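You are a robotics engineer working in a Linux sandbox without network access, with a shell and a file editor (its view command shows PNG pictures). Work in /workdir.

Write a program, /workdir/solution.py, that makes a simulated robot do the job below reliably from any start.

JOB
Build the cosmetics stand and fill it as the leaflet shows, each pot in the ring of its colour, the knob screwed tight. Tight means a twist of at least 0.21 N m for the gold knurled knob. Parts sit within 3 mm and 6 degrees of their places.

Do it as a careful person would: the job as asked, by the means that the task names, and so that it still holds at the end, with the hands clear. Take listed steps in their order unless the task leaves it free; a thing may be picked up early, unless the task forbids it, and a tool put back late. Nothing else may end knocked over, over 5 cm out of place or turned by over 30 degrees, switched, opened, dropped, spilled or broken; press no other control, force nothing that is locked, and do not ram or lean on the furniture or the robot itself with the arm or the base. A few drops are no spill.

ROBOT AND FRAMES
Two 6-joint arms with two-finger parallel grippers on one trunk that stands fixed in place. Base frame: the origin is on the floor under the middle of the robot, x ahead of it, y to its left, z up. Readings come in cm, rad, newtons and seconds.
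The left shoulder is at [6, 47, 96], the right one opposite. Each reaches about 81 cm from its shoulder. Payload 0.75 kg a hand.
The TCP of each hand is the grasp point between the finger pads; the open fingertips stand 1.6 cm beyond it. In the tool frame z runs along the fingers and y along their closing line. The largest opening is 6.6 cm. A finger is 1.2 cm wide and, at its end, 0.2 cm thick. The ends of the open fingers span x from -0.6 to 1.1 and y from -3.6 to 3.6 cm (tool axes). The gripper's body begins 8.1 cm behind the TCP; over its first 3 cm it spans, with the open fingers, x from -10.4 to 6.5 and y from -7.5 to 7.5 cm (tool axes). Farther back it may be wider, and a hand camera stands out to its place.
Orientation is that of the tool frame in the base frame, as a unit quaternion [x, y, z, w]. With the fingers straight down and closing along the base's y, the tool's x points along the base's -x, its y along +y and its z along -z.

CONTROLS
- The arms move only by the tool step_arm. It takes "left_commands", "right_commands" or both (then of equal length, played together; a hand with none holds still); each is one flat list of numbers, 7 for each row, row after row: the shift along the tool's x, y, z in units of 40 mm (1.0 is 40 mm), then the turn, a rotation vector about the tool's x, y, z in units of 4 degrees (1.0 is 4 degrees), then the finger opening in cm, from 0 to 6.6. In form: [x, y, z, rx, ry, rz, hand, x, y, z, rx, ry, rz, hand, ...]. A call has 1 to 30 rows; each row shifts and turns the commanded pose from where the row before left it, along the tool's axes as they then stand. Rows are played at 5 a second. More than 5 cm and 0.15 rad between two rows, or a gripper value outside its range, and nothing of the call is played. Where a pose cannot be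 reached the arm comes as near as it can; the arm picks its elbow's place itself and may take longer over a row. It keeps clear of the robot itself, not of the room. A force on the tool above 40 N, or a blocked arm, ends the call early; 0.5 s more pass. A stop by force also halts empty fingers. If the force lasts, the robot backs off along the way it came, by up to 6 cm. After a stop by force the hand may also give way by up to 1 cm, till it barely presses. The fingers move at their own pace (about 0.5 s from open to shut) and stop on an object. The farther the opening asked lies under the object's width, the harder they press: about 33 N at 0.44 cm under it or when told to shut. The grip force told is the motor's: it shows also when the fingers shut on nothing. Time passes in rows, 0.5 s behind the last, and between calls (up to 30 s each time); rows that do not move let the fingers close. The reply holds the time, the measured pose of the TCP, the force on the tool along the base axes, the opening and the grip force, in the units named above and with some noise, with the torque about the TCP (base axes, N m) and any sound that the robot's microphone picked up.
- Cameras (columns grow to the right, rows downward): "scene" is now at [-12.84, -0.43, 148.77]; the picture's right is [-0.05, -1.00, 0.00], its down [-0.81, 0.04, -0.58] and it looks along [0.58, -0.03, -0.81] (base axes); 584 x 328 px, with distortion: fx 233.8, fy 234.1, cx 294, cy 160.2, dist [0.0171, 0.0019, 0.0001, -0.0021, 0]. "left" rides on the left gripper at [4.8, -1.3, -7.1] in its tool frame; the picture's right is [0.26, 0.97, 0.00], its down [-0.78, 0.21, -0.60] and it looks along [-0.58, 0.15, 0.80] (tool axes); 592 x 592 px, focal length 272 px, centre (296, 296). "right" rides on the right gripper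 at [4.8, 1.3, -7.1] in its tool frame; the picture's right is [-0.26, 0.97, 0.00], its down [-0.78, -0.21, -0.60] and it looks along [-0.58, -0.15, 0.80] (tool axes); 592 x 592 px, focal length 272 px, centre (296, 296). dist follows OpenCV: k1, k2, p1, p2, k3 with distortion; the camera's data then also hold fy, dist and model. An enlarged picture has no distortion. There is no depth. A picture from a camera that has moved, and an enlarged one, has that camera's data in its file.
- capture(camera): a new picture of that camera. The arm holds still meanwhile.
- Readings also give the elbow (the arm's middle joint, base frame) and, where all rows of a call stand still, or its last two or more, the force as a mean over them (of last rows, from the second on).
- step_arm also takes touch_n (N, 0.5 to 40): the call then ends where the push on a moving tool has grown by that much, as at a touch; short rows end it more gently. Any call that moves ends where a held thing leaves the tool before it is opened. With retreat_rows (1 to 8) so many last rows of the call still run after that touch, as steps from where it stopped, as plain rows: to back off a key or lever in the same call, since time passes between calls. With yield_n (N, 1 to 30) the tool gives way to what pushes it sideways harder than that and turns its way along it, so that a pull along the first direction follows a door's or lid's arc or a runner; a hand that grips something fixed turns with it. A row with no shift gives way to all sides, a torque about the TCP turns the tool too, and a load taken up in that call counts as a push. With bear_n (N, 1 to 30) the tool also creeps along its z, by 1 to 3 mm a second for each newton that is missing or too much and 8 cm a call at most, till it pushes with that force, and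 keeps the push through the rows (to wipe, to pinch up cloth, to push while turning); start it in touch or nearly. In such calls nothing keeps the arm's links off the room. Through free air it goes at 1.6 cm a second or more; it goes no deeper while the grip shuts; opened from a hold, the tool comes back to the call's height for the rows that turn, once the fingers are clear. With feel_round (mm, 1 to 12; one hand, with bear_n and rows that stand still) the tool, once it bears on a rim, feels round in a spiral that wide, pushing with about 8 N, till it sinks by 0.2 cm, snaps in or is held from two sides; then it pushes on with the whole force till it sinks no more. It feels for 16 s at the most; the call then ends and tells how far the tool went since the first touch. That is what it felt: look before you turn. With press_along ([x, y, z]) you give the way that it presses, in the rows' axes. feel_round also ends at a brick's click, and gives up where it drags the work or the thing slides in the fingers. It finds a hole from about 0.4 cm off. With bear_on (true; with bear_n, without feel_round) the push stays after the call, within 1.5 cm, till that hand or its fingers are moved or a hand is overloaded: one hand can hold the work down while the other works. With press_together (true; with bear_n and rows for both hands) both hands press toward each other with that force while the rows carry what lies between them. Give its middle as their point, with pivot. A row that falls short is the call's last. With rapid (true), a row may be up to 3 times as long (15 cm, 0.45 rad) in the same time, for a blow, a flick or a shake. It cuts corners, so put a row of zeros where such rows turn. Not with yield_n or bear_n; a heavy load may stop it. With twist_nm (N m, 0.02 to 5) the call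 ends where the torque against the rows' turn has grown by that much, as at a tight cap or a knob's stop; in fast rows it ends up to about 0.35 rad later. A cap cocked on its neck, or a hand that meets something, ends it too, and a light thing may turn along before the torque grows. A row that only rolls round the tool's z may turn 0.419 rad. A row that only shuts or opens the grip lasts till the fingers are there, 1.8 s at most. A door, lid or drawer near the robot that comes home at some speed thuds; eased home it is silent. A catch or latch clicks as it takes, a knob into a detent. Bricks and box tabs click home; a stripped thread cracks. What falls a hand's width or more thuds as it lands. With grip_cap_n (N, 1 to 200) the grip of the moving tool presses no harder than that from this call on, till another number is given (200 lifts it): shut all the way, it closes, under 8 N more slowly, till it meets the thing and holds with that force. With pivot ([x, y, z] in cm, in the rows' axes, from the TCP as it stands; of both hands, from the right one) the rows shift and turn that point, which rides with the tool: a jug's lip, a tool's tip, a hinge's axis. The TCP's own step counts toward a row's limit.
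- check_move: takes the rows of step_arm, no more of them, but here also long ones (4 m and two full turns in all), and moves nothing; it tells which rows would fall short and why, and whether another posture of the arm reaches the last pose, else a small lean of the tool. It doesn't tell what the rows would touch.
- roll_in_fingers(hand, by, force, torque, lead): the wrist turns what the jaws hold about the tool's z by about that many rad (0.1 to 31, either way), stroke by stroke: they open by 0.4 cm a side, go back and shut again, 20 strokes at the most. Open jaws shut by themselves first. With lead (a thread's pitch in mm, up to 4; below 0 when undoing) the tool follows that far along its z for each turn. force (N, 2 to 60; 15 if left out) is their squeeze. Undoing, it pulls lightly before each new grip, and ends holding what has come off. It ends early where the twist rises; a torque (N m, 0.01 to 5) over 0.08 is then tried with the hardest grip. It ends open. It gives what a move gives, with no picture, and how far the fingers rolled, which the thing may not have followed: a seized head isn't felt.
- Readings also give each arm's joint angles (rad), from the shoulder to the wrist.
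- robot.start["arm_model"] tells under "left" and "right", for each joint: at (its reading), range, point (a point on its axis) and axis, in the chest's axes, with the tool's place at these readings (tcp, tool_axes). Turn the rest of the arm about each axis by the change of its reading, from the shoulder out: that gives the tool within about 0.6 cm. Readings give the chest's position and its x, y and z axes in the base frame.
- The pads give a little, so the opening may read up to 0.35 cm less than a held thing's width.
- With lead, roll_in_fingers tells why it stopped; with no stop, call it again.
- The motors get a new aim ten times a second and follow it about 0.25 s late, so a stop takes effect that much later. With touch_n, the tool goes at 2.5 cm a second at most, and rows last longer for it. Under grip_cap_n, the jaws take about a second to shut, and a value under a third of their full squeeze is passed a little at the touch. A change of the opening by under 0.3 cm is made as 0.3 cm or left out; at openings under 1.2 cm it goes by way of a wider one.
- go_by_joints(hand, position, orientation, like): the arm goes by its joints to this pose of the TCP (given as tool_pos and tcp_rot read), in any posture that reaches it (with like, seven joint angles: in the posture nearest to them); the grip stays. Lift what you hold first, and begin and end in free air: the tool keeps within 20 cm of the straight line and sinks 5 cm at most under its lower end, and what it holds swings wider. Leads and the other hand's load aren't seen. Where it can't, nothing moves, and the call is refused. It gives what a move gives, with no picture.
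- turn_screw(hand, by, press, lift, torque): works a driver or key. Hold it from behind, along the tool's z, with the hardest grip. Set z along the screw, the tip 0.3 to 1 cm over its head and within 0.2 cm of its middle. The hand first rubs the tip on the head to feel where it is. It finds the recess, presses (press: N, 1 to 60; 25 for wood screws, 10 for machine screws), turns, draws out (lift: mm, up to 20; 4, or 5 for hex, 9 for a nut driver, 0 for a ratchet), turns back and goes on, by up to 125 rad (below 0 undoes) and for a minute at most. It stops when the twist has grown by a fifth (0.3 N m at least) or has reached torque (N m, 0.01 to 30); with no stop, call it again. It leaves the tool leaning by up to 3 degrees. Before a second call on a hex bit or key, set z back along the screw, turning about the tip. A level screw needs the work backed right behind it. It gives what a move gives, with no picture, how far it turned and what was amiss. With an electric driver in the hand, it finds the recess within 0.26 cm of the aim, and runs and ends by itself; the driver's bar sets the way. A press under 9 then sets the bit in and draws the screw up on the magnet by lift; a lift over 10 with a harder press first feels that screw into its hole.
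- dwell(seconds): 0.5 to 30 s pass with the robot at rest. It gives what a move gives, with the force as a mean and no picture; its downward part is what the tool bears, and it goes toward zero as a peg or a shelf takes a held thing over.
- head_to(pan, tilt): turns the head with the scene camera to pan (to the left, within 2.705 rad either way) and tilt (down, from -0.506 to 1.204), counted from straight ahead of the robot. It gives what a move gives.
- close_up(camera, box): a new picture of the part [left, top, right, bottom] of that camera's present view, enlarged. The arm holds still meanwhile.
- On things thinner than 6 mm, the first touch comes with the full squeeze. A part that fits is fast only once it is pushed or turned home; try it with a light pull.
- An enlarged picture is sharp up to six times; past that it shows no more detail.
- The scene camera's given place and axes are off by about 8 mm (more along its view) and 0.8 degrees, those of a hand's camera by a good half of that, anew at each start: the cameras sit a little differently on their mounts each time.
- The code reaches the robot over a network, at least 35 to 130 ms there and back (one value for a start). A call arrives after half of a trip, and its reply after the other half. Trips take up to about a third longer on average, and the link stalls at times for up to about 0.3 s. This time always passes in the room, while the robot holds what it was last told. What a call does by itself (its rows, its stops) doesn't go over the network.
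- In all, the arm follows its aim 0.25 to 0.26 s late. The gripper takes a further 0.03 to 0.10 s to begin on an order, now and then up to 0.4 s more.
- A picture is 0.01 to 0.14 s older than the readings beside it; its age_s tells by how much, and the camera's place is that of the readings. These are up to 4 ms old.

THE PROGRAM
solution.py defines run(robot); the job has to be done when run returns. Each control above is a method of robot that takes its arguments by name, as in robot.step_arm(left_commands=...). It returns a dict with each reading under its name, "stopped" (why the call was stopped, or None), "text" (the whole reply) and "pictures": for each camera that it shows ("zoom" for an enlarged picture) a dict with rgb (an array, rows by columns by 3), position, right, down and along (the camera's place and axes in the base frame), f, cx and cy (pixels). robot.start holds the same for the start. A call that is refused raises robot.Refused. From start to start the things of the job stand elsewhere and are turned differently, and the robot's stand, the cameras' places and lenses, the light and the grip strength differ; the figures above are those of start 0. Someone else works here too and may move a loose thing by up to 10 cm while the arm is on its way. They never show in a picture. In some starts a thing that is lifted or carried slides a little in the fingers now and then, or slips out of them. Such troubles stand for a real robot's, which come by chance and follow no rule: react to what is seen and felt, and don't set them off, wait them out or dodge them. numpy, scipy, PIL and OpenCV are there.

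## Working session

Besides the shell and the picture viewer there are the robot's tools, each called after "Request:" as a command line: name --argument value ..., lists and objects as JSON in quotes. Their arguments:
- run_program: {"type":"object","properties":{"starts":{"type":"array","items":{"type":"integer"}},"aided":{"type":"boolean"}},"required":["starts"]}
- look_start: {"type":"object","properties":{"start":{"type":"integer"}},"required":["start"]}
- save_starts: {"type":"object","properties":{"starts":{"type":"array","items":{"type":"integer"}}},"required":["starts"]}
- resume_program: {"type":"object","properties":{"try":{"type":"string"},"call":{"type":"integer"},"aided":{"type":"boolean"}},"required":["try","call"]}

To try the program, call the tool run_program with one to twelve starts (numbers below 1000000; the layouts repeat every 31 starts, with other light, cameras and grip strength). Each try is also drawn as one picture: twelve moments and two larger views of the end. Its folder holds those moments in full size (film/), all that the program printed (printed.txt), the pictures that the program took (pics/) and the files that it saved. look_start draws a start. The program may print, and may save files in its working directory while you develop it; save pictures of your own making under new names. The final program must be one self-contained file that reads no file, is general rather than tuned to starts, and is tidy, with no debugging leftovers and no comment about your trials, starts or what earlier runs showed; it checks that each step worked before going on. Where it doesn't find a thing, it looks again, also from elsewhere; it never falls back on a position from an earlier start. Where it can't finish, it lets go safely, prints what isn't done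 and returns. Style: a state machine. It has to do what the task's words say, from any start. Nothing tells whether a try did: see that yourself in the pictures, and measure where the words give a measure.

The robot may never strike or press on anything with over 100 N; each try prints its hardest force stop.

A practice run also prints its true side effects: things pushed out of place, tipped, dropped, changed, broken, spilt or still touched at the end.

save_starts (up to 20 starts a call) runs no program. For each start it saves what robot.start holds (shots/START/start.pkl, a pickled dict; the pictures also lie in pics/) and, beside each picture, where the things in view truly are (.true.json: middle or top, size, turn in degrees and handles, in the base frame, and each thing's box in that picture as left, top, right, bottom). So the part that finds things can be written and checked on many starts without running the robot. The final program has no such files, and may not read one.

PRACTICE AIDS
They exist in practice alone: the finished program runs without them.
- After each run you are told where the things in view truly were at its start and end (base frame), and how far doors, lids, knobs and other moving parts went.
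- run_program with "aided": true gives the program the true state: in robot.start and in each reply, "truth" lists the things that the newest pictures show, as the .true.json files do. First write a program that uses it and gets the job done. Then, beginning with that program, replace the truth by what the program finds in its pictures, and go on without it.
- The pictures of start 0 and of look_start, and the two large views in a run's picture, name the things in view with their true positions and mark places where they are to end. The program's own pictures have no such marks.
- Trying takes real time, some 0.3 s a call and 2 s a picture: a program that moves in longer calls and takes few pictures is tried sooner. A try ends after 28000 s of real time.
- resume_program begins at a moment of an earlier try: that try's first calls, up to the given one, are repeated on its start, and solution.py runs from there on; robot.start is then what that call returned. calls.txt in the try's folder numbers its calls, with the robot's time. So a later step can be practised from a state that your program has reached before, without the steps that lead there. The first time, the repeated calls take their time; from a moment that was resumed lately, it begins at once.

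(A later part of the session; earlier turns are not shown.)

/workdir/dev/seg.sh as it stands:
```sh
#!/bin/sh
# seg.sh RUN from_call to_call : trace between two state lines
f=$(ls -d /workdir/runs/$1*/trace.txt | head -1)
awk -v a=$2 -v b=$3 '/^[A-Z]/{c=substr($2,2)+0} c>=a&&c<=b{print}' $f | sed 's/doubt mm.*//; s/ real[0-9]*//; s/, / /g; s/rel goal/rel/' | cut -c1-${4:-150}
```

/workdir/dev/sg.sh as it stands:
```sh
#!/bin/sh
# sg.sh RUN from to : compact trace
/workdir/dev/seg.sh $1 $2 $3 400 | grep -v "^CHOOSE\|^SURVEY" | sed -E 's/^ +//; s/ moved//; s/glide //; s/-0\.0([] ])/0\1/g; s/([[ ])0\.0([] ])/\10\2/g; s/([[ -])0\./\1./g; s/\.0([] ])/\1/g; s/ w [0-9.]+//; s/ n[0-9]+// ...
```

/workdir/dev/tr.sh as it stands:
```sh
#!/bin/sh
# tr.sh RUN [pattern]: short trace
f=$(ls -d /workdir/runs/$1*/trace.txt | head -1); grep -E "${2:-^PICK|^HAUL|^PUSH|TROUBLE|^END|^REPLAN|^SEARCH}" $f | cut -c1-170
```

Request:
run_program --starts '[75,80,103,74,66,56,51,52,53,55,58,59]'

```text
start 75: the program ran to its end; ended at 1323 s after 1033 calls; force stops 0; side effects: none; picture: runs/052_start75/film.png
truly, at the start (base frame, cm): cream stand foot middle [51.8, 13.8, 85.3], turned -2.0 degrees; grooved cream column middle [66.1, 14.4, 78.5], turned -4.0 degrees; small green pot middle [43.4, -11.0, 77.1], turned -146.0 degrees; pink divider middle [60.5, -3.3, 78.0], turned 0.0 degrees; red lipstick middle [39.2, -21.0, 78.6], turned -55.0 degrees; small blue pot middle [41.3, -27.0, 77.1], turned 89.0 degrees; pink divider middle [60.5, -7.3, 78.0], turned 0.0 degrees; red lipstick middle [57.4, -30.1, 77.6], turned 155.0 degrees; small yellow pot middle [32.8, 6.8, 76.1], turned 56.0 degrees; pink divider middle [60.5, -11.3, 78.0], turned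 0.0 degrees; red lipstick middle [53.3, -23.5, 78.6], turned -134.0 degrees; small purple pot middle [51.8, -10.4, 77.1], turned -49.0 degrees; pink divider middle [60.5, -15.3, 78.0], turned 0.0 degrees; red lipstick middle [65.1, -33.1, 77.6], turned -41.0 degrees; cream lipstick tray middle [68.0, 43.5, 76.3], turned 73.0 degrees; gold spacer middle [62.7, -0.4, 78.3], turned 76.0 degrees
truly, at the end (base frame, cm): cream stand foot middle [42.4, 14.9, 85.3], turned -180.0 degrees; small green pot middle [38.4, 10.9, 78.1], turned 6.0 degrees; pink divider middle [42.4, 9.8, 79.0], turned 90.0 degrees; pink divider middle [37.3, 14.9, 79.0], turned 1.0 degrees; red lipstick middle [38.9, 18.5, 87.1], turned -134.0 degrees; small purple pot middle [38.4, 18.9, 78.1], turned 177.0 degrees; pink divider middle [42.4, 20.1, 79.0], turned -90.0 degrees; red lipstick middle [39.0, 11.4, 87.1], turned -9.0 degrees; cream lipstick tray middle [42.4, 15.0, 84.3], turned 0.0 degrees; gold spacer middle [42.4, 14.9, 88.9], turned 79.0 degrees; pink top dish middle [42.4, 15.0, 93.0], turned 63.0 degrees; gold knurled knob middle [42.4, 14.9, 95.5], turned -50.0 degrees
done

start 80: the program ran to its end; ended at 1518 s after 1133 calls; force stops 0; side effects: none; picture: runs/052_start80/film.png
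truly, at the start (base frame, cm): cream stand foot middle [51.8, 7.1, 85.3], turned -88.0 degrees; grooved cream column middle [50.6, 29.4, 78.5], turned 3.0 degrees; small green pot middle [39.2, -21.9, 77.1], turned -161.0 degrees; pink divider middle [59.2, -7.7, 78.0], turned 2.0 degrees; red lipstick middle [48.5, -15.2, 78.6], turned 40.0 degrees; small blue pot middle [39.4, -31.9, 77.1], turned 46.0 degrees; pink divider middle [59.3, -11.7, 78.0], turned 2.0 degrees; red lipstick middle [47.6, -20.5, 78.6], turned -141.0 degrees; small yellow pot middle [37.0, 9.0, 77.1], turned 172.0 degrees; pink divider middle [59.5, -15.7, 78.0], turned 2.0 degrees; red lipstick middle [65.3, -36.6, 77.6], turned -171.0 degrees; small purple pot middle [56.8, -28.6, 77.1], turned -176.0 degrees; pink divider middle [59.6, -19.7, 78.0], turned 2.0 degrees; red lipstick middle [57.6, -39.3, 77.6], turned 55.0 degrees; cream lipstick tray middle [57.8, 42.4, 76.3], turned 171.0 degrees; gold spacer middle [62.7, 29.2, 78.3], turned 171.0 degrees
truly, at the end (base frame, cm): cream stand foot middle [39.6, 10.2, 85.3], turned -2.0 degrees; pink divider middle [39.8, 15.3, 79.0], turned -92.0 degrees; red lipstick middle [36.2, 13.8, 87.1], turned 20.0 degrees; small blue pot middle [35.8, 14.3, 78.1], turned 134.0 degrees; small yellow pot middle [35.5, 6.2, 78.1], turned -163.0 degrees; pink divider middle [34.5, 10.3, 79.0], turned -2.0 degrees; red lipstick middle [36.0, 6.8, 87.1], turned -147.0 degrees; pink divider middle [39.4, 5.0, 79.0], turned 88.0 degrees; cream lipstick tray middle [39.6, 10.1, 84.3], turned -2.0 degrees; gold spacer middle [39.6, 10.2, 88.9], turned 118.0 degrees; pink top dish middle [39.6, 10.2, 93.0], turned 153.0 degrees; gold knurled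 knob middle [39.6, 10.2, 95.5], turned 114.0 degrees
release: the tray is not in its place
done

start 103: the program ran to its end; ended at 1626 s after 1196 calls; force stops 0; side effects: none; picture: runs/052_start103/film.png
truly, at the start (base frame, cm): cream stand foot middle [58.0, 5.8, 85.3], turned -90.0 degrees; grooved cream column middle [37.0, 8.8, 77.5], turned 29.0 degrees; small green pot middle [46.7, -37.6, 76.0], turned -178.0 degrees; pink divider middle [65.0, -9.2, 78.0], turned 0.0 degrees; red lipstick middle [53.7, -40.1, 77.6], turned -112.0 degrees; small blue pot middle [70.0, -38.9, 76.1], turned 58.0 degrees; pink divider middle [65.0, -13.2, 78.0], turned 0.0 degrees; red lipstick middle [62.6, -33.0, 78.6], turned 75.0 degrees; small yellow pot middle [39.0, 1.6, 76.1], turned -5.0 degrees; pink divider middle [65.0, -17.2, 78.0], turned 0.0 degrees; red lipstick middle [60.7, -28.7, 78.6], turned -45.0 degrees; small purple pot middle [54.9, -36.6, 76.0], turned -2.0 degrees; pink divider middle [65.0, -21.2, 78.0], turned 0.0 degrees; red lipstick middle [45.3, -25.0, 78.6], turned 102.0 degrees; cream lipstick tray middle [72.8, 38.8, 76.2], turned -5.0 degrees; gold spacer middle [42.5, 15.8, 78.3], turned -177.0 degrees
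truly, at the end (base frame, cm): cream stand foot middle [49.7, -20.7, 85.3], turned 105.0 degrees; grooved cream column middle [49.6, -20.7, 79.5], turned -166.0 degrees; small green pot middle [44.8, -17.8, 78.1], turned 112.0 degrees; pink divider middle [54.6, -19.4, 79.0], turned -165.0 degrees; red lipstick middle [52.3, -16.4, 87.1], turned 141.0 degrees; small blue pot middle [46.8, -25.5, 78.1], turned 73.0 degrees; pink divider middle [50.9, -25.7, 79.0], turned 104.0 degrees; pink divider middle [48.4, -15.7, 79.0], turned -76.0 degrees; red lipstick middle [46.9, -24.9, 87.1], turned 72.0 degrees; small purple pot middle [52.5, -15.7, 78.1], turned -43.0 degrees; pink divider middle [44.7, -21.9, 79.0], turned 15.0 degrees; red lipstick middle [45.4, -18.0, 87.1], turned -114.0 degrees; cream lipstick tray middle [49.6, -20.7, 84.3], turned 13.0 degrees; gold spacer middle [49.6, -20.6, 88.9], turned -81.0 degrees; pink top dish middle [49.6, -20.7, 93.0], turned 51.0 degrees; gold knurled knob middle [49.7, -20.7, 95.5], turned 176.0 degrees
done

start 74: the program ran to its end; ended at 1521 s after 1183 calls; force stops 1, the hardest at 40 N; side effects: none; picture: runs/052_start74/film.png
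truly, at the start (base frame, cm): cream stand foot middle [44.2, 2.4, 85.3], turned -177.0 degrees; grooved cream column middle [39.0, 17.6, 78.5], turned -54.0 degrees; small green pot middle [42.8, -41.7, 76.1], turned 159.0 degrees; pink divider middle [55.0, -14.2, 78.0], turned 0.0 degrees; red lipstick middle [34.6, -41.3, 77.6], turned -22.0 degrees; small blue pot middle [53.0, -32.0, 77.1], turned -108.0 degrees; pink divider middle [55.0, -18.2, 78.0], turned 0.0 degrees; red lipstick middle [56.3, -45.6, 77.6], turned -146.0 degrees; small yellow pot middle [28.5, 2.7, 76.1], turned 118.0 degrees; pink divider middle [55.0, -22.2, 78.0], turned 0.0 degrees; red lipstick middle [44.9, -35.5, 78.6], turned -150.0 degrees; small purple pot middle [35.8, -24.0, 77.1], turned -176.0 degrees; pink divider middle [55.0, -26.2, 78.0], turned 0.0 degrees; red lipstick middle [45.0, -19.4, 78.6], turned 9.0 degrees; cream lipstick tray middle [54.5, 33.8, 76.3], turned -75.0 degrees; gold spacer middle [55.2, -11.5, 78.3], turned -88.0 degrees
truly, at the end (base frame, cm): cream stand foot middle [38.2, -10.0, 85.3], turned 25.0 degrees; grooved cream column middle [38.2, -9.9, 79.5], turned -65.0 degrees; small green pot middle [40.1, -4.5, 78.1], turned -56.0 degrees; pink divider middle [40.4, -14.5, 79.0], turned 115.0 degrees; red lipstick middle [33.4, -8.2, 87.1], turned -121.0 degrees; small blue pot middle [32.9, -8.0, 78.1], turned 126.0 degrees; pink divider middle [36.0, -5.3, 79.0], turned -64.0 degrees; red lipstick middle [42.9, -11.5, 87.1], turned -68.0 degrees; small yellow pot middle [36.3, -15.2, 78.1], turned -37.0 degrees; pink divider middle [33.6, -12.1, 79.0], turned 26.0 degrees; red lipstick middle [36.5, -14.7, 87.1], turned 100.0 degrees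; red lipstick middle [39.9, -5.1, 87.1], turned 77.0 degrees; cream lipstick tray middle [38.2, -9.9, 84.3], turned -65.0 degrees; gold spacer middle [38.2, -10.0, 88.9], turned -65.0 degrees; pink top dish middle [38.2, -9.9, 93.0], turned -43.0 degrees; white knob washer middle [38.2, -10.0, 94.0], turned -52.0 degrees
haul: the left arm stopped: stopped in row 6 (left hand): the held thing left the tool; the commanded pose is now the measured one
haul: the left arm stopped: stopped in row 5 (left hand): the force on the tool passed its limit at 40 N (the readings are from after the stop); the commanded pose is now the measured one
pick: the right arm stopped: stopped in row 5 (right hand): the held thing left the tool; the commanded pose is now the measured one
pick: the knob is not where it was
pick: the knob is not where it was
pick: the knob is not where it was
pick: the knob is not where it was
pick: the knob is not where it was
pick: the knob is not where it was
pick: the knob is not where it was
pick: the knob is not where it was
pick: the knob is not where it was
pick: the knob is not where it was
not done: 1 x knob

start 66: the program ran to its end; ended at 1548 s after 1153 calls; force stops 0; side effects: none; picture: runs/052_start66/film.png
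truly, at the start (base frame, cm): cream stand foot middle [48.0, 5.8, 85.3], turned -90.0 degrees; grooved cream column middle [56.9, 25.5, 78.5], turned 42.0 degrees; small green pot middle [42.2, -38.3, 76.1], turned -105.0 degrees; pink divider middle [55.0, -9.2, 78.0], turned 0.0 degrees; red lipstick middle [58.8, -30.1, 78.6], turned -18.0 degrees; small blue pot middle [32.1, -34.9, 76.6], turned -149.0 degrees; pink divider middle [55.0, -13.2, 78.0], turned 0.0 degrees; red lipstick middle [51.8, -31.7, 78.6], turned 171.0 degrees; small yellow pot middle [45.9, -9.3, 77.1], turned 84.0 degrees; pink divider middle [55.0, -17.2, 78.0], turned 0.0 degrees; red lipstick middle [49.1, -36.4, 77.6], turned -16.0 degrees; small purple pot middle [57.4, -37.3, 76.1], turned -94.0 degrees; pink divider middle [55.0, -21.2, 78.0], turned 0.0 degrees; red lipstick middle [27.4, -27.9, 75.0], turned -90.0 degrees; cream lipstick tray middle [54.7, 39.9, 76.3], turned 115.0 degrees; gold spacer middle [29.7, 10.5, 77.3], turned 167.0 degrees
truly, at the end (base frame, cm): cream stand foot middle [38.2, -11.2, 85.3], turned -11.0 degrees; pink divider middle [39.1, -6.0, 79.0], turned -102.0 degrees; red lipstick middle [34.1, -14.1, 87.1], turned 29.0 degrees; small blue pot middle [35.0, -6.4, 78.1], turned -159.0 degrees; red lipstick middle [35.2, -7.1, 87.1], turned -170.0 degrees; small yellow pot middle [33.4, -14.3, 78.1], turned -168.0 degrees; pink divider middle [33.1, -10.2, 79.0], turned -13.0 degrees; red lipstick middle [41.1, -15.2, 87.1], turned -116.0 degrees; small purple pot middle [41.4, -15.9, 78.1], turned 44.0 degrees; pink divider middle [37.3, -16.2, 79.0], turned 78.0 degrees; cream lipstick tray middle [38.1, -11.1, 84.3], turned 81.0 degrees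; gold spacer middle [38.1, -11.2, 88.9], turned -154.0 degrees; pink top dish middle [38.1, -11.2, 93.0], turned 3.0 degrees; gold knurled knob middle [38.2, -11.2, 95.5], turned -92.0 degrees
done

start 56: the program ran to its end; ended at 1216 s after 925 calls; force stops 0; side effects: none; picture: runs/052_start56/film.png
truly, at the start (base frame, cm): cream stand foot middle [33.2, 3.1, 85.3], turned 170.0 degrees; grooved cream column middle [32.4, 23.9, 78.5], turned -72.0 degrees; small green pot middle [49.7, -33.4, 77.1], turned -34.0 degrees; pink divider middle [52.6, -13.2, 78.0], turned 1.0 degrees; red lipstick middle [51.2, -40.4, 77.6], turned 156.0 degrees; small blue pot middle [42.1, -43.1, 76.1], turned -98.0 degrees; pink divider middle [52.6, -17.2, 78.0], turned 1.0 degrees; red lipstick middle [35.7, -44.4, 77.6], turned 58.0 degrees; small yellow pot middle [48.2, 11.5, 77.1], turned 162.0 degrees; pink divider middle [52.7, -21.2, 78.0], turned 1.0 degrees; red lipstick middle [29.7, -29.9, 78.6], turned 10.0 degrees; small purple pot middle [29.7, -36.4, 77.1], turned 72.0 degrees; pink divider middle [52.7, -25.2, 78.0], turned 1.0 degrees; red lipstick middle [38.9, -36.8, 78.6], turned 49.0 degrees; cream lipstick tray middle [50.4, 31.8, 76.3], turned -89.0 degrees; gold spacer middle [23.9, 18.4, 77.3], turned 129.0 degrees
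truly, at the end (base frame, cm): cream stand foot middle [34.7, 4.0, 85.3], turned -5.0 degrees; pink divider middle [35.2, 9.1, 79.0], turned -95.0 degrees; red lipstick middle [31.5, 7.8, 87.1], turned 60.0 degrees; small blue pot middle [31.1, 8.4, 78.1], turned 17.0 degrees; small yellow pot middle [30.4, 0.3, 78.1], turned -69.0 degrees; pink divider middle [34.3, -1.0, 79.0], turned 85.0 degrees; small purple pot middle [38.5, -0.3, 78.1], turned -9.0 degrees; pink divider middle [29.7, 4.5, 79.0], turned -5.0 degrees; red lipstick middle [30.9, 0.8, 87.1], turned -90.0 degrees; cream lipstick tray middle [34.7, 4.0, 84.3], turned 85.0 degrees; gold spacer middle [34.7, 4.1, 88.9], turned 74.0 degrees; pink top dish middle [34.7, 4.0, 93.0], turned -66.0 degrees; white knob washer middle [34.7, 4.1, 94.0], turned -80.0 degrees; gold knurled knob middle [34.7, 4.0, 95.5], turned -125.0 degrees
done

start 51: the program ran to its end; ended at 398 s after 315 calls; force stops 0; side effects: none; picture: runs/052_start51/film.png
truly, at the start (base frame, cm): cream stand foot middle [55.5, 11.1, 85.3], turned -173.0 degrees; grooved cream column middle [38.9, 27.8, 78.5], turned -160.0 degrees; small green pot middle [34.0, -25.3, 76.6], turned -116.0 degrees; pink divider middle [60.0, -4.2, 78.0], turned 0.0 degrees; red lipstick middle [42.8, -30.5, 77.6], turned -111.0 degrees; small blue pot middle [46.8, -24.7, 77.1], turned 109.0 degrees; pink divider middle [60.0, -8.2, 78.0], turned 0.0 degrees; red lipstick middle [64.4, -34.1, 77.6], turned 167.0 degrees; small yellow pot middle [33.8, 5.9, 76.1], turned -133.0 degrees; pink divider middle [60.0, -12.2, 78.0], turned 0.0 degrees; red lipstick middle [52.1, -31.5, 77.6], turned -25.0 degrees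; small purple pot middle [50.2, -15.9, 77.1], turned 55.0 degrees; pink divider middle [60.0, -16.2, 78.0], turned 0.0 degrees; red lipstick middle [39.2, -32.0, 77.6], turned 92.0 degrees; cream lipstick tray middle [58.3, 40.8, 76.3], turned -90.0 degrees; gold spacer middle [39.1, 17.9, 78.3], turned 134.0 degrees
truly, at the end (base frame, cm): cream stand foot middle [42.2, 1.6, 86.9], turned -175.0 degrees; grooved cream column middle [41.3, 2.2, 81.2], turned 94.0 degrees; small green pot middle [34.0, -25.3, 76.6], turned -116.0 degrees; pink divider middle [60.0, -4.2, 78.0], turned 0.0 degrees; red lipstick middle [42.8, -30.5, 77.6], turned -111.0 degrees; small blue pot middle [46.8, -24.7, 77.1], turned 109.0 degrees; pink divider middle [60.0, -8.2, 78.0], turned 0.0 degrees; red lipstick middle [64.4, -34.1, 77.6], turned 167.0 degrees; small yellow pot middle [32.6, 8.1, 76.1], turned -127.0 degrees; pink divider middle [60.0, -12.2, 78.0], turned 0.0 degrees; red lipstick middle [52.1, -31.5, 77.6], turned -25.0 degrees; small purple pot middle [50.2, -15.9, 77.1], turned 55.0 degrees; pink divider middle [60.0, -16.2, 78.0], turned 0.0 degrees; red lipstick middle [39.2, -32.0, 77.6], turned 92.0 degrees; cream lipstick tray middle [58.3, 40.8, 76.3], turned -90.0 degrees; gold spacer middle [39.1, 17.9, 78.3], turned 134.0 degrees
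pick: the left arm stopped: stopped in row 7 (left hand): the held thing left the tool; the commanded pose is now the measured one
survey: the stand is not to be seen
survey: the stand is not to be seen
survey: the stand is not to be seen
survey: the stand is not to be seen
survey: the stand is not to be seen
survey: the stand is not to be seen
survey: the stand is not to be seen
survey: the stand is not to be seen
survey: the stand is not to be seen
survey: the stand is not to be seen
survey: the stand is not to be seen
survey: the stand is not to be seen
survey: the stand is not to be seen
survey: the stand is not to be seen
survey: the stand is not to be seen
not done: 1 x blue pot, 1 x purple pot, 1 x green pot, 1 x yellow pot, 4 x divider, 1 x tray, 4 x lipstick, 1 x spacer, 1 x dish, 1 x washer, 1 x knob

start 52: the program ran to its end; ended at 1446 s after 1024 calls; force stops 0; side effects: none; picture: runs/052_start52/film.png
truly, at the start (base frame, cm): cream stand foot middle [49.3, -2.0, 85.3], turned -97.0 degrees; grooved cream column middle [34.3, 0.8, 78.5], turned 21.0 degrees; small green pot middle [23.7, -32.7, 76.1], turned -82.0 degrees; pink divider middle [50.0, -14.2, 78.0], turned 0.0 degrees; red lipstick middle [48.4, -41.2, 77.6], turned 62.0 degrees; small blue pot middle [30.8, -42.8, 76.0], turned 0.0 degrees; pink divider middle [50.0, -18.2, 78.0], turned 0.0 degrees; red lipstick middle [35.8, -34.5, 78.6], turned 176.0 degrees; small yellow pot middle [24.3, -14.2, 76.6], turned -32.0 degrees; pink divider middle [50.0, -22.2, 78.0], turned 0.0 degrees; red lipstick middle [49.4, -37.1, 78.6], turned -100.0 degrees; small purple pot middle [41.0, -22.9, 77.1], turned 153.0 degrees; pink divider middle [50.0, -26.2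, 78.0], turned 0.0 degrees; red lipstick middle [30.5, -32.9, 78.6], turned 155.0 degrees; cream lipstick tray middle [50.3, 37.5, 76.3], turned 1.0 degrees; gold spacer middle [39.4, 12.8, 78.3], turned -94.0 degrees
truly, at the end (base frame, cm): cream stand foot middle [31.5, 5.0, 85.3], turned 171.0 degrees; small green pot middle [27.0, 1.7, 78.1], turned 105.0 degrees; pink divider middle [26.5, 5.8, 79.0], turned -9.0 degrees; red lipstick middle [27.3, 2.3, 87.1], turned -25.0 degrees; small blue pot middle [35.0, 0.4, 78.1], turned -22.0 degrees; pink divider middle [32.3, 10.1, 79.0], turned -99.0 degrees; red lipstick middle [28.8, 9.2, 87.1], turned -27.0 degrees; small purple pot middle [28.2, 9.6, 78.1], turned 173.0 degrees; pink divider middle [30.8, 0.0, 79.0], turned 82.0 degrees; cream lipstick tray middle [31.5, 5.0, 84.3], turned 168.0 degrees; pink top dish middle [31.5, 5.0, 93.0], turned 67.0 degrees; gold knurled knob middle [31.5, 5.0, 95.5], turned 103.0 degrees
done

start 53: the program ran to its end; ended at 1476 s after 1081 calls; force stops 0; side effects: none; picture: runs/052_start53/film.png
truly, at the start (base frame, cm): cream stand foot middle [48.3, 5.3, 85.3], turned -87.0 degrees; grooved cream column middle [30.5, 23.2, 78.5], turned -1.0 degrees; small green pot middle [33.0, -38.6, 76.1], turned -65.0 degrees; pink divider middle [51.3, -9.5, 78.0], turned 0.0 degrees; red lipstick middle [47.8, -37.1, 77.6], turned -163.0 degrees; small blue pot middle [37.2, -25.3, 77.1], turned 66.0 degrees; pink divider middle [51.3, -13.5, 78.0], turned 0.0 degrees; red lipstick middle [55.1, -37.3, 77.6], turned 52.0 degrees; small yellow pot middle [32.1, -8.4, 77.1], turned -33.0 degrees; pink divider middle [51.3, -17.5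, 78.0], turned 0.0 degrees; red lipstick middle [39.8, -31.1, 78.6], turned -21.0 degrees; small purple pot middle [22.4, -28.8, 76.0], turned 93.0 degrees; pink divider middle [51.3, -21.5, 78.0], turned 0.0 degrees; red lipstick middle [33.1, -15.8, 78.6], turned 167.0 degrees; cream lipstick tray middle [48.1, 39.9, 76.3], turned 67.0 degrees; gold spacer middle [36.0, 18.7, 78.3], turned -118.0 degrees
truly, at the end (base frame, cm): cream stand foot middle [34.2, 7.1, 85.3], turned -2.0 degrees; pink divider middle [34.4, 12.4, 79.0], turned -92.0 degrees; small blue pot middle [30.3, 11.2, 78.1], turned 79.0 degrees; red lipstick middle [30.3, 3.8, 87.1], turned -40.0 degrees; small yellow pot middle [30.1, 3.2, 78.1], turned 25.0 degrees; pink divider middle [29.1, 7.3, 79.0], turned -2.0 degrees; pink divider middle [34.0, 1.6, 79.0], turned 88.0 degrees; red lipstick middle [30.9, 10.8, 87.1], turned 121.0 degrees; cream lipstick tray middle [34.2, 7.1, 84.3], turned 86.0 degrees; gold spacer middle [34.2, 7.1, 88.9], turned -34.0 degrees; pink top dish middle [34.2, 7.1, 93.0], turned -139.0 degrees; gold knurled knob middle [34.2, 7.1, 95.5], turned 161.0 degrees
done

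start 55: the program ran to its end; ended at 1564 s after 1157 calls; force stops 0; side effects: none; picture: runs/052_start55/film.png
truly, at the start (base frame, cm): cream stand foot middle [51.5, 19.2, 85.3], turned -89.0 degrees; grooved cream column middle [36.6, 4.3, 78.5], turned -69.0 degrees; small green pot middle [46.6, -14.7, 77.1], turned -68.0 degrees; pink divider middle [55.0, 0.8, 78.0], turned 0.0 degrees; red lipstick middle [46.4, -19.9, 78.6], turned -32.0 degrees; small blue pot middle [31.8, -8.5, 77.1], turned 47.0 degrees; pink divider middle [55.0, -3.2, 78.0], turned 0.0 degrees; red lipstick middle [59.9, -16.3, 78.6], turned 94.0 degrees; small yellow pot middle [28.6, 4.7, 76.1], turned -170.0 degrees; pink divider middle [55.0, -7.2, 78.0], turned 0.0 degrees; red lipstick middle [37.9, -13.4, 78.6], turned 78.0 degrees; small purple pot middle [55.1, -25.4, 76.1], turned -39.0 degrees; pink divider middle [55.0, -11.2, 78.0], turned 0.0 degrees; red lipstick middle [40.4, -27.2, 77.6], turned -86.0 degrees; cream lipstick tray middle [56.6, 52.0, 76.3], turned -122.0 degrees; gold spacer middle [50.1, 34.7, 78.3], turned 0.0 degrees
truly, at the end (base frame, cm): cream stand foot middle [46.6, 16.4, 85.3], turned -9.0 degrees; pink divider middle [41.3, 17.3, 79.0], turned -9.0 degrees; red lipstick middle [43.8, 20.5, 87.1], turned -21.0 degrees; small blue pot middle [43.4, 21.1, 78.1], turned 97.0 degrees; pink divider middle [47.5, 21.6, 79.0], turned -99.0 degrees; small yellow pot middle [42.0, 13.2, 78.1], turned -32.0 degrees; pink divider middle [45.8, 11.4, 79.0], turned 81.0 degrees; red lipstick middle [49.5, 12.3, 87.1], turned -36.0 degrees; red lipstick middle [42.6, 13.5, 87.1], turned 43.0 degrees; cream lipstick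 tray middle [46.7, 16.4, 84.3], turned -10.0 degrees; gold spacer middle [46.7, 16.4, 88.9], turned 95.0 degrees; pink top dish middle [46.7, 16.4, 93.0], turned -171.0 degrees; gold knurled knob middle [46.6, 16.4, 95.5], turned 138.0 degrees
haul: the left arm stopped: stopped in row 1 (left hand): the held thing left the tool; the commanded pose is now the measured one
pick: the right arm stopped: stopped in row 7 (right hand): the held thing left the tool; the commanded pose is now the measured one
done

start 58: the program ran to its end; ended at 1342 s after 1020 calls; force stops 0; side effects: none; picture: runs/052_start58/film.png
truly, at the start (base frame, cm): cream stand foot middle [48.0, 0.8, 85.3], turned -90.0 degrees; grooved cream column middle [59.5, 18.5, 78.5], turned 83.0 degrees; small green pot middle [58.6, -41.4, 76.1], turned -32.0 degrees; pink divider middle [55.0, -14.2, 78.0], turned 0.0 degrees; red lipstick middle [41.1, -44.3, 77.6], turned -33.0 degrees; small blue pot middle [35.2, -40.3, 76.1], turned -161.0 degrees; pink divider middle [55.0, -18.2, 78.0], turned 0.0 degrees; red lipstick middle [31.2, -22.9, 78.6], turned -104.0 degrees; small yellow pot middle [29.0, -9.6, 76.6], turned -136.0 degrees; pink divider middle [55.0, -22.2, 78.0], turned 0.0 degrees; red lipstick middle [43.9, -32.1, 78.6], turned -105.0 degrees; small purple pot middle [26.4, -28.7, 76.0], turned -88.0 degrees; pink divider middle [55.0, -26.2, 78.0], turned 0.0 degrees; red lipstick middle [46.1, -43.4, 77.6], turned -118.0 degrees; cream lipstick tray middle [59.1, 34.0, 76.3], turned -162.0 degrees; gold spacer middle [26.8, 24.5, 77.3], turned 68.0 degrees
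truly, at the end (base frame, cm): cream stand foot middle [36.8, -9.5, 85.3], turned -68.0 degrees; grooved cream column middle [36.8, -9.5, 79.5], turned 111.0 degrees; small green pot middle [42.0, -11.8, 78.1], turned 95.0 degrees; pink divider middle [41.6, -7.6, 79.0], turned -158.0 degrees; red lipstick middle [38.7, -4.9, 87.1], turned 167.0 degrees; small blue pot middle [39.1, -4.4, 78.1], turned 145.0 degrees; pink divider middle [38.7, -14.3, 79.0], turned 111.0 degrees; red lipstick middle [41.4, -11.4, 87.1], turned 70.0 degrees; small yellow pot middle [31.7, -7.3, 78.1], turned 64.0 degrees; pink divider middle [35.0, -4.8, 79.0], turned -68.0 degrees; red lipstick middle [32.2, -7.7, 87.1], turned 140.0 degrees; small purple pot middle [34.6, -14.8, 78.1], turned 128.0 degrees; pink divider middle [32.1, -11.4, 79.0], turned 22.0 degrees; red lipstick middle [34.9, -14.2, 87.1], turned 132.0 degrees; cream lipstick tray middle [36.8, -9.6, 84.3], turned 113.0 degrees; gold spacer middle [36.8, -9.6, 88.9], turned -89.0 degrees
done

start 59: the program ran to its end; ended at 1543 s after 1108 calls; force stops 0; side effects: none; picture: runs/052_start59/film.png
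truly, at the start (base frame, cm): cream stand foot middle [51.5, 0.6, 85.3], turned -34.0 degrees; grooved cream column middle [32.8, -9.0, 78.5], turned 121.0 degrees; small green pot middle [38.5, -43.4, 76.1], turned 94.0 degrees; pink divider middle [55.0, -14.2, 78.0], turned 0.0 degrees; red lipstick middle [44.1, -21.5, 78.6], turned -38.0 degrees; small blue pot middle [59.3, -44.8, 76.1], turned 61.0 degrees; pink divider middle [55.0, -18.2, 78.0], turned 0.0 degrees; red lipstick middle [50.2, -30.9, 78.6], turned -124.0 degrees; small yellow pot middle [38.9, 18.0, 77.1], turned -42.0 degrees; pink divider middle [55.0, -22.2, 78.0], turned 0.0 degrees; red lipstick middle [33.2, -31.8, 78.6], turned 6.0 degrees; small purple pot middle [60.5, -31.0, 77.1], turned -118.0 degrees; pink divider middle [55.0, -26.2, 78.0], turned 0.0 degrees; red lipstick middle [43.5, -37.1, 78.6], turned 126.0 degrees; cream lipstick tray middle [60.2, 36.2, 76.3], turned 119.0 degrees; gold spacer middle [34.3, 4.2, 78.3], turned -124.0 degrees
truly, at the end (base frame, cm): cream stand foot middle [37.3, -11.7, 85.3], turned -163.0 degrees; grooved cream column middle [37.2, -11.7, 79.5], turned -74.0 degrees; small green pot middle [34.5, -16.6, 78.1], turned -69.0 degrees; pink divider middle [42.2, -10.2, 79.0], turned -164.0 degrees; red lipstick middle [39.6, -7.2, 87.1], turned -128.0 degrees; pink divider middle [35.8, -6.7, 79.0], turned -74.0 degrees; red lipstick middle [34.8, -16.0, 87.1], turned 14.0 degrees; small yellow pot middle [40.0, -6.6, 78.1], turned 80.0 degrees; pink divider middle [38.7, -16.5, 79.0], turned 107.0 degrees; red lipstick middle [41.6, -14.1, 87.1], turned -96.0 degrees; small purple pot middle [32.3, -8.9, 78.1], turned 138.0 degrees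; pink divider middle [32.3, -13.1, 79.0], turned 17.0 degrees; red lipstick middle [32.8, -9.3, 87.1], turned -55.0 degrees; cream lipstick tray middle [37.2, -11.7, 84.3], turned 16.0 degrees; gold spacer middle [37.3, -11.7, 88.9], turned 118.0 degrees; pink top dish middle [37.3, -11.7, 93.0], turned -60.0 degrees
pick: the dish is not well in the hand
done
```

```bash
cd /workdir && sh dev/tr.sh 052_start51 | head -12; sh dev/sg.sh 052_start51 150 215 130 | tail -32; ls runs/052_start51/snap | head -30 | tr '\n' ' '
```

```text
HAUL c75 t112 real137 HAUL l30 to (46,4) +0
PICK c102 t150 real170 column l57 cost 2.3 from [35.5, 27.1, 75.0] lean 0
PICK c150 t206 real244 yellow pot l30 cost 1.7 from [31.7, 5.0, 74.4] lean 11
PICK c153 t215 real253 yellow pot l30 cost 1.6 from [31.1, 5.0, 74.0] lean 0
  TROUBLE the left arm stopped: stopped in row 7 (left hand): the held thing left the tool; the commanded pose is now the measured one
HAUL c173 t244 real277 HAUL l30 to (40,-0) +0
  TROUBLE the stand is not to be seen
  TROUBLE the stand is not to be seen
  TROUBLE the stand is not to be seen
  TROUBLE the stand is not to be seen
  TROUBLE the stand is not to be seen
  TROUBLE the stand is not to be seen
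grip 0 -> 3.96 3.8 tool [.2 -.11 .07]
TROUBLE the left arm stopped: stopped in row 7 (left hand): the held thing left the tool; the commanded pose is now the measured o
RECOVER c162 t236 
grip 5.6 -> 5.55 .1 tool [-.04 0 -.02]
c166 [.24 -.3 1.7] got [-.08 .1 .61] F [0 0 -8] 
HAUL c173 t244 HAUL l30 to (40,-0) +0
fit017 foot m0.82 [-.01 -.01 -.01] [0 .1 -.1] 
settle True 2 [-.07 -.04 .01] [.1 -.3 .5]
c178 [.88 -.87 -2.27] got [.94 -.81 -2.23] F [-11 11 -1] 
c179 [.14 -.27 -.56] got [.19 -.2 -.59] F [-10 11 -1] 
c180 [.06 -.18 -.23] got [.11 -.06 -.25] F [-10 10 0] 
grip 0 -> .81 29.6 tool [0 -.12 .02]
c182 [0  4] got [-.03 0 2.41] F [-8 8 -10] 
c183 [0  1.59] got [.02 -.01 1.25] F [-4 5 -11] 
steer c184 [.29 -.13 -.42] [-.3 .5 -.4] dq [-.148 -.06 .124 .097 -.092 -.192] F [15 -18 -4]
c185 [0  -3.25] got [-.04 -.08 -1.41] F [7 -9 1] 
c186 [0  -.4] got [.06 -.1 -.07] F [8 -10 3] 
c187 [0  -.4] got [-.04 .07 -.33] F [6 -6 4] 
c188 [0  -.4] got [.09 -.07 .04] F [6 -7 7] 
c189 [0  -.4] got [.03 -.02 .01] F [4 -7 9] 
c190 [0  -.4] got [.04 -.04 -.03] F [4 -5 12] 
c191 [0  -.4] got [.04 -.02 .01] F [3 -4 13] 
c192 [0  -.4] got [.07 -.04 .02] F [3 -2 15] 
c193 [0  -.4] got [.08 -.05 .02] F [1 1 16] 
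grip 2.4000000000000004 -> 2.4 .4 tool [.06 .06 .02]
c195 [-2.78 2.91 6.42] got [-3.06 3.08 3.09] F [9 -12 0] 
fit018 foot FAILED [0  0] [0  0] 
TROUBLE the stand is not to be seen
RECOVER c203 t282 
TROUBLE the stand is not to be seen
RECOVER c211 t290 
TROUBLE the stand is not to be seen
0000_STOW.pk 0011_LOCATE.pk 0019_CALIBRATE.pk 0069_SURVEY.pk 0075_CHOOSE.pk 0075_HAUL.pk 0094_SURVEY.pk 0102_CHOOSE.pk 0102_PICK.pk 0112_CARRY.pk 0113_LINE_UP.pk 0120_INSERT.pk 0138_RELEASE.pk 0142_SURVEY.pk 0150_CHOOSE.pk 0150_PICK.pk 0153_CHOOSE.pk 0153_PICK.pk 0162_RECOVER.pk 0166_SURVEY.pk 0173_CHOOSE.pk 0173_HAUL.pk 0196_SURVEY.pk 0203_RECOVER.pk 0205_SURVEY.pk 0211_RECOVER.pk 0213_SURVEY.pk 0219_RECOVER.pk 0221_SURVEY.pk 0227_RECOVER.pk 
```

View /workdir/runs/052_start51/film.png

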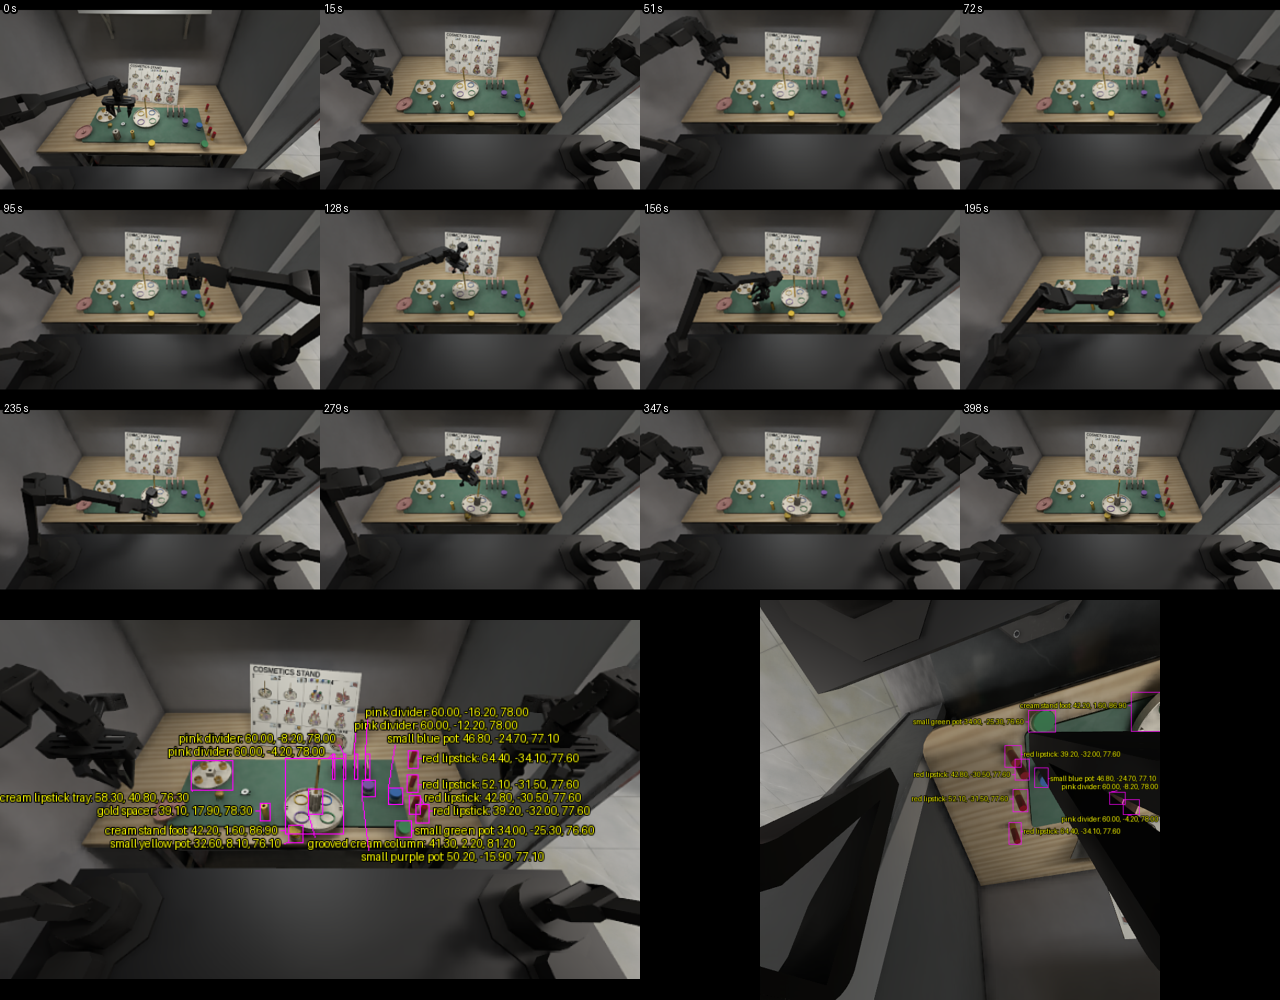

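```bash
cd /workdir; ls; wc -l src/*.py; cat dev/opt.py; cat dev/tr.sh dev/sg.sh
```

```text
build.sh
dev
mont.py
pics
rp.sh
runs
shots
solution.py
src
start0
v
   125 src/a_geom.py
   130 src/b_shape.py
   309 src/c_parts.py
   244 src/d_vision.py
   334 src/e_arm.py
   355 src/f_world.py
    58 src/g_cal.py
   434 src/h_plan.py
   689 src/i_job.py
  2678 total
OPT={}
#!/bin/sh
# tr.sh RUN [pattern]: short trace
f=$(ls -d /workdir/runs/$1*/trace.txt | head -1); grep -E "${2:-^PICK|^HAUL|^PUSH|TROUBLE|^END|^REPLAN|^SEARCH}" $f | cut -c1-170
#!/bin/sh
# sg.sh RUN from to : compact trace
/workdir/dev/seg.sh $1 $2 $3 400 | grep -v "^CHOOSE\|^SURVEY" | sed -E 's/^ +//; s/ moved//; s/glide //; s/-0\.0([] ])/0\1/g; s/([[ ])0\.0([] ])/\10\2/g; s/([[ -])0\./\1./g; s/\.0([] ])/\1/g; s/ w [0-9.]+//; s/ n[0-9]+//; s/rounds //; s/ miss//' | cut -c1-${4:-120}
```

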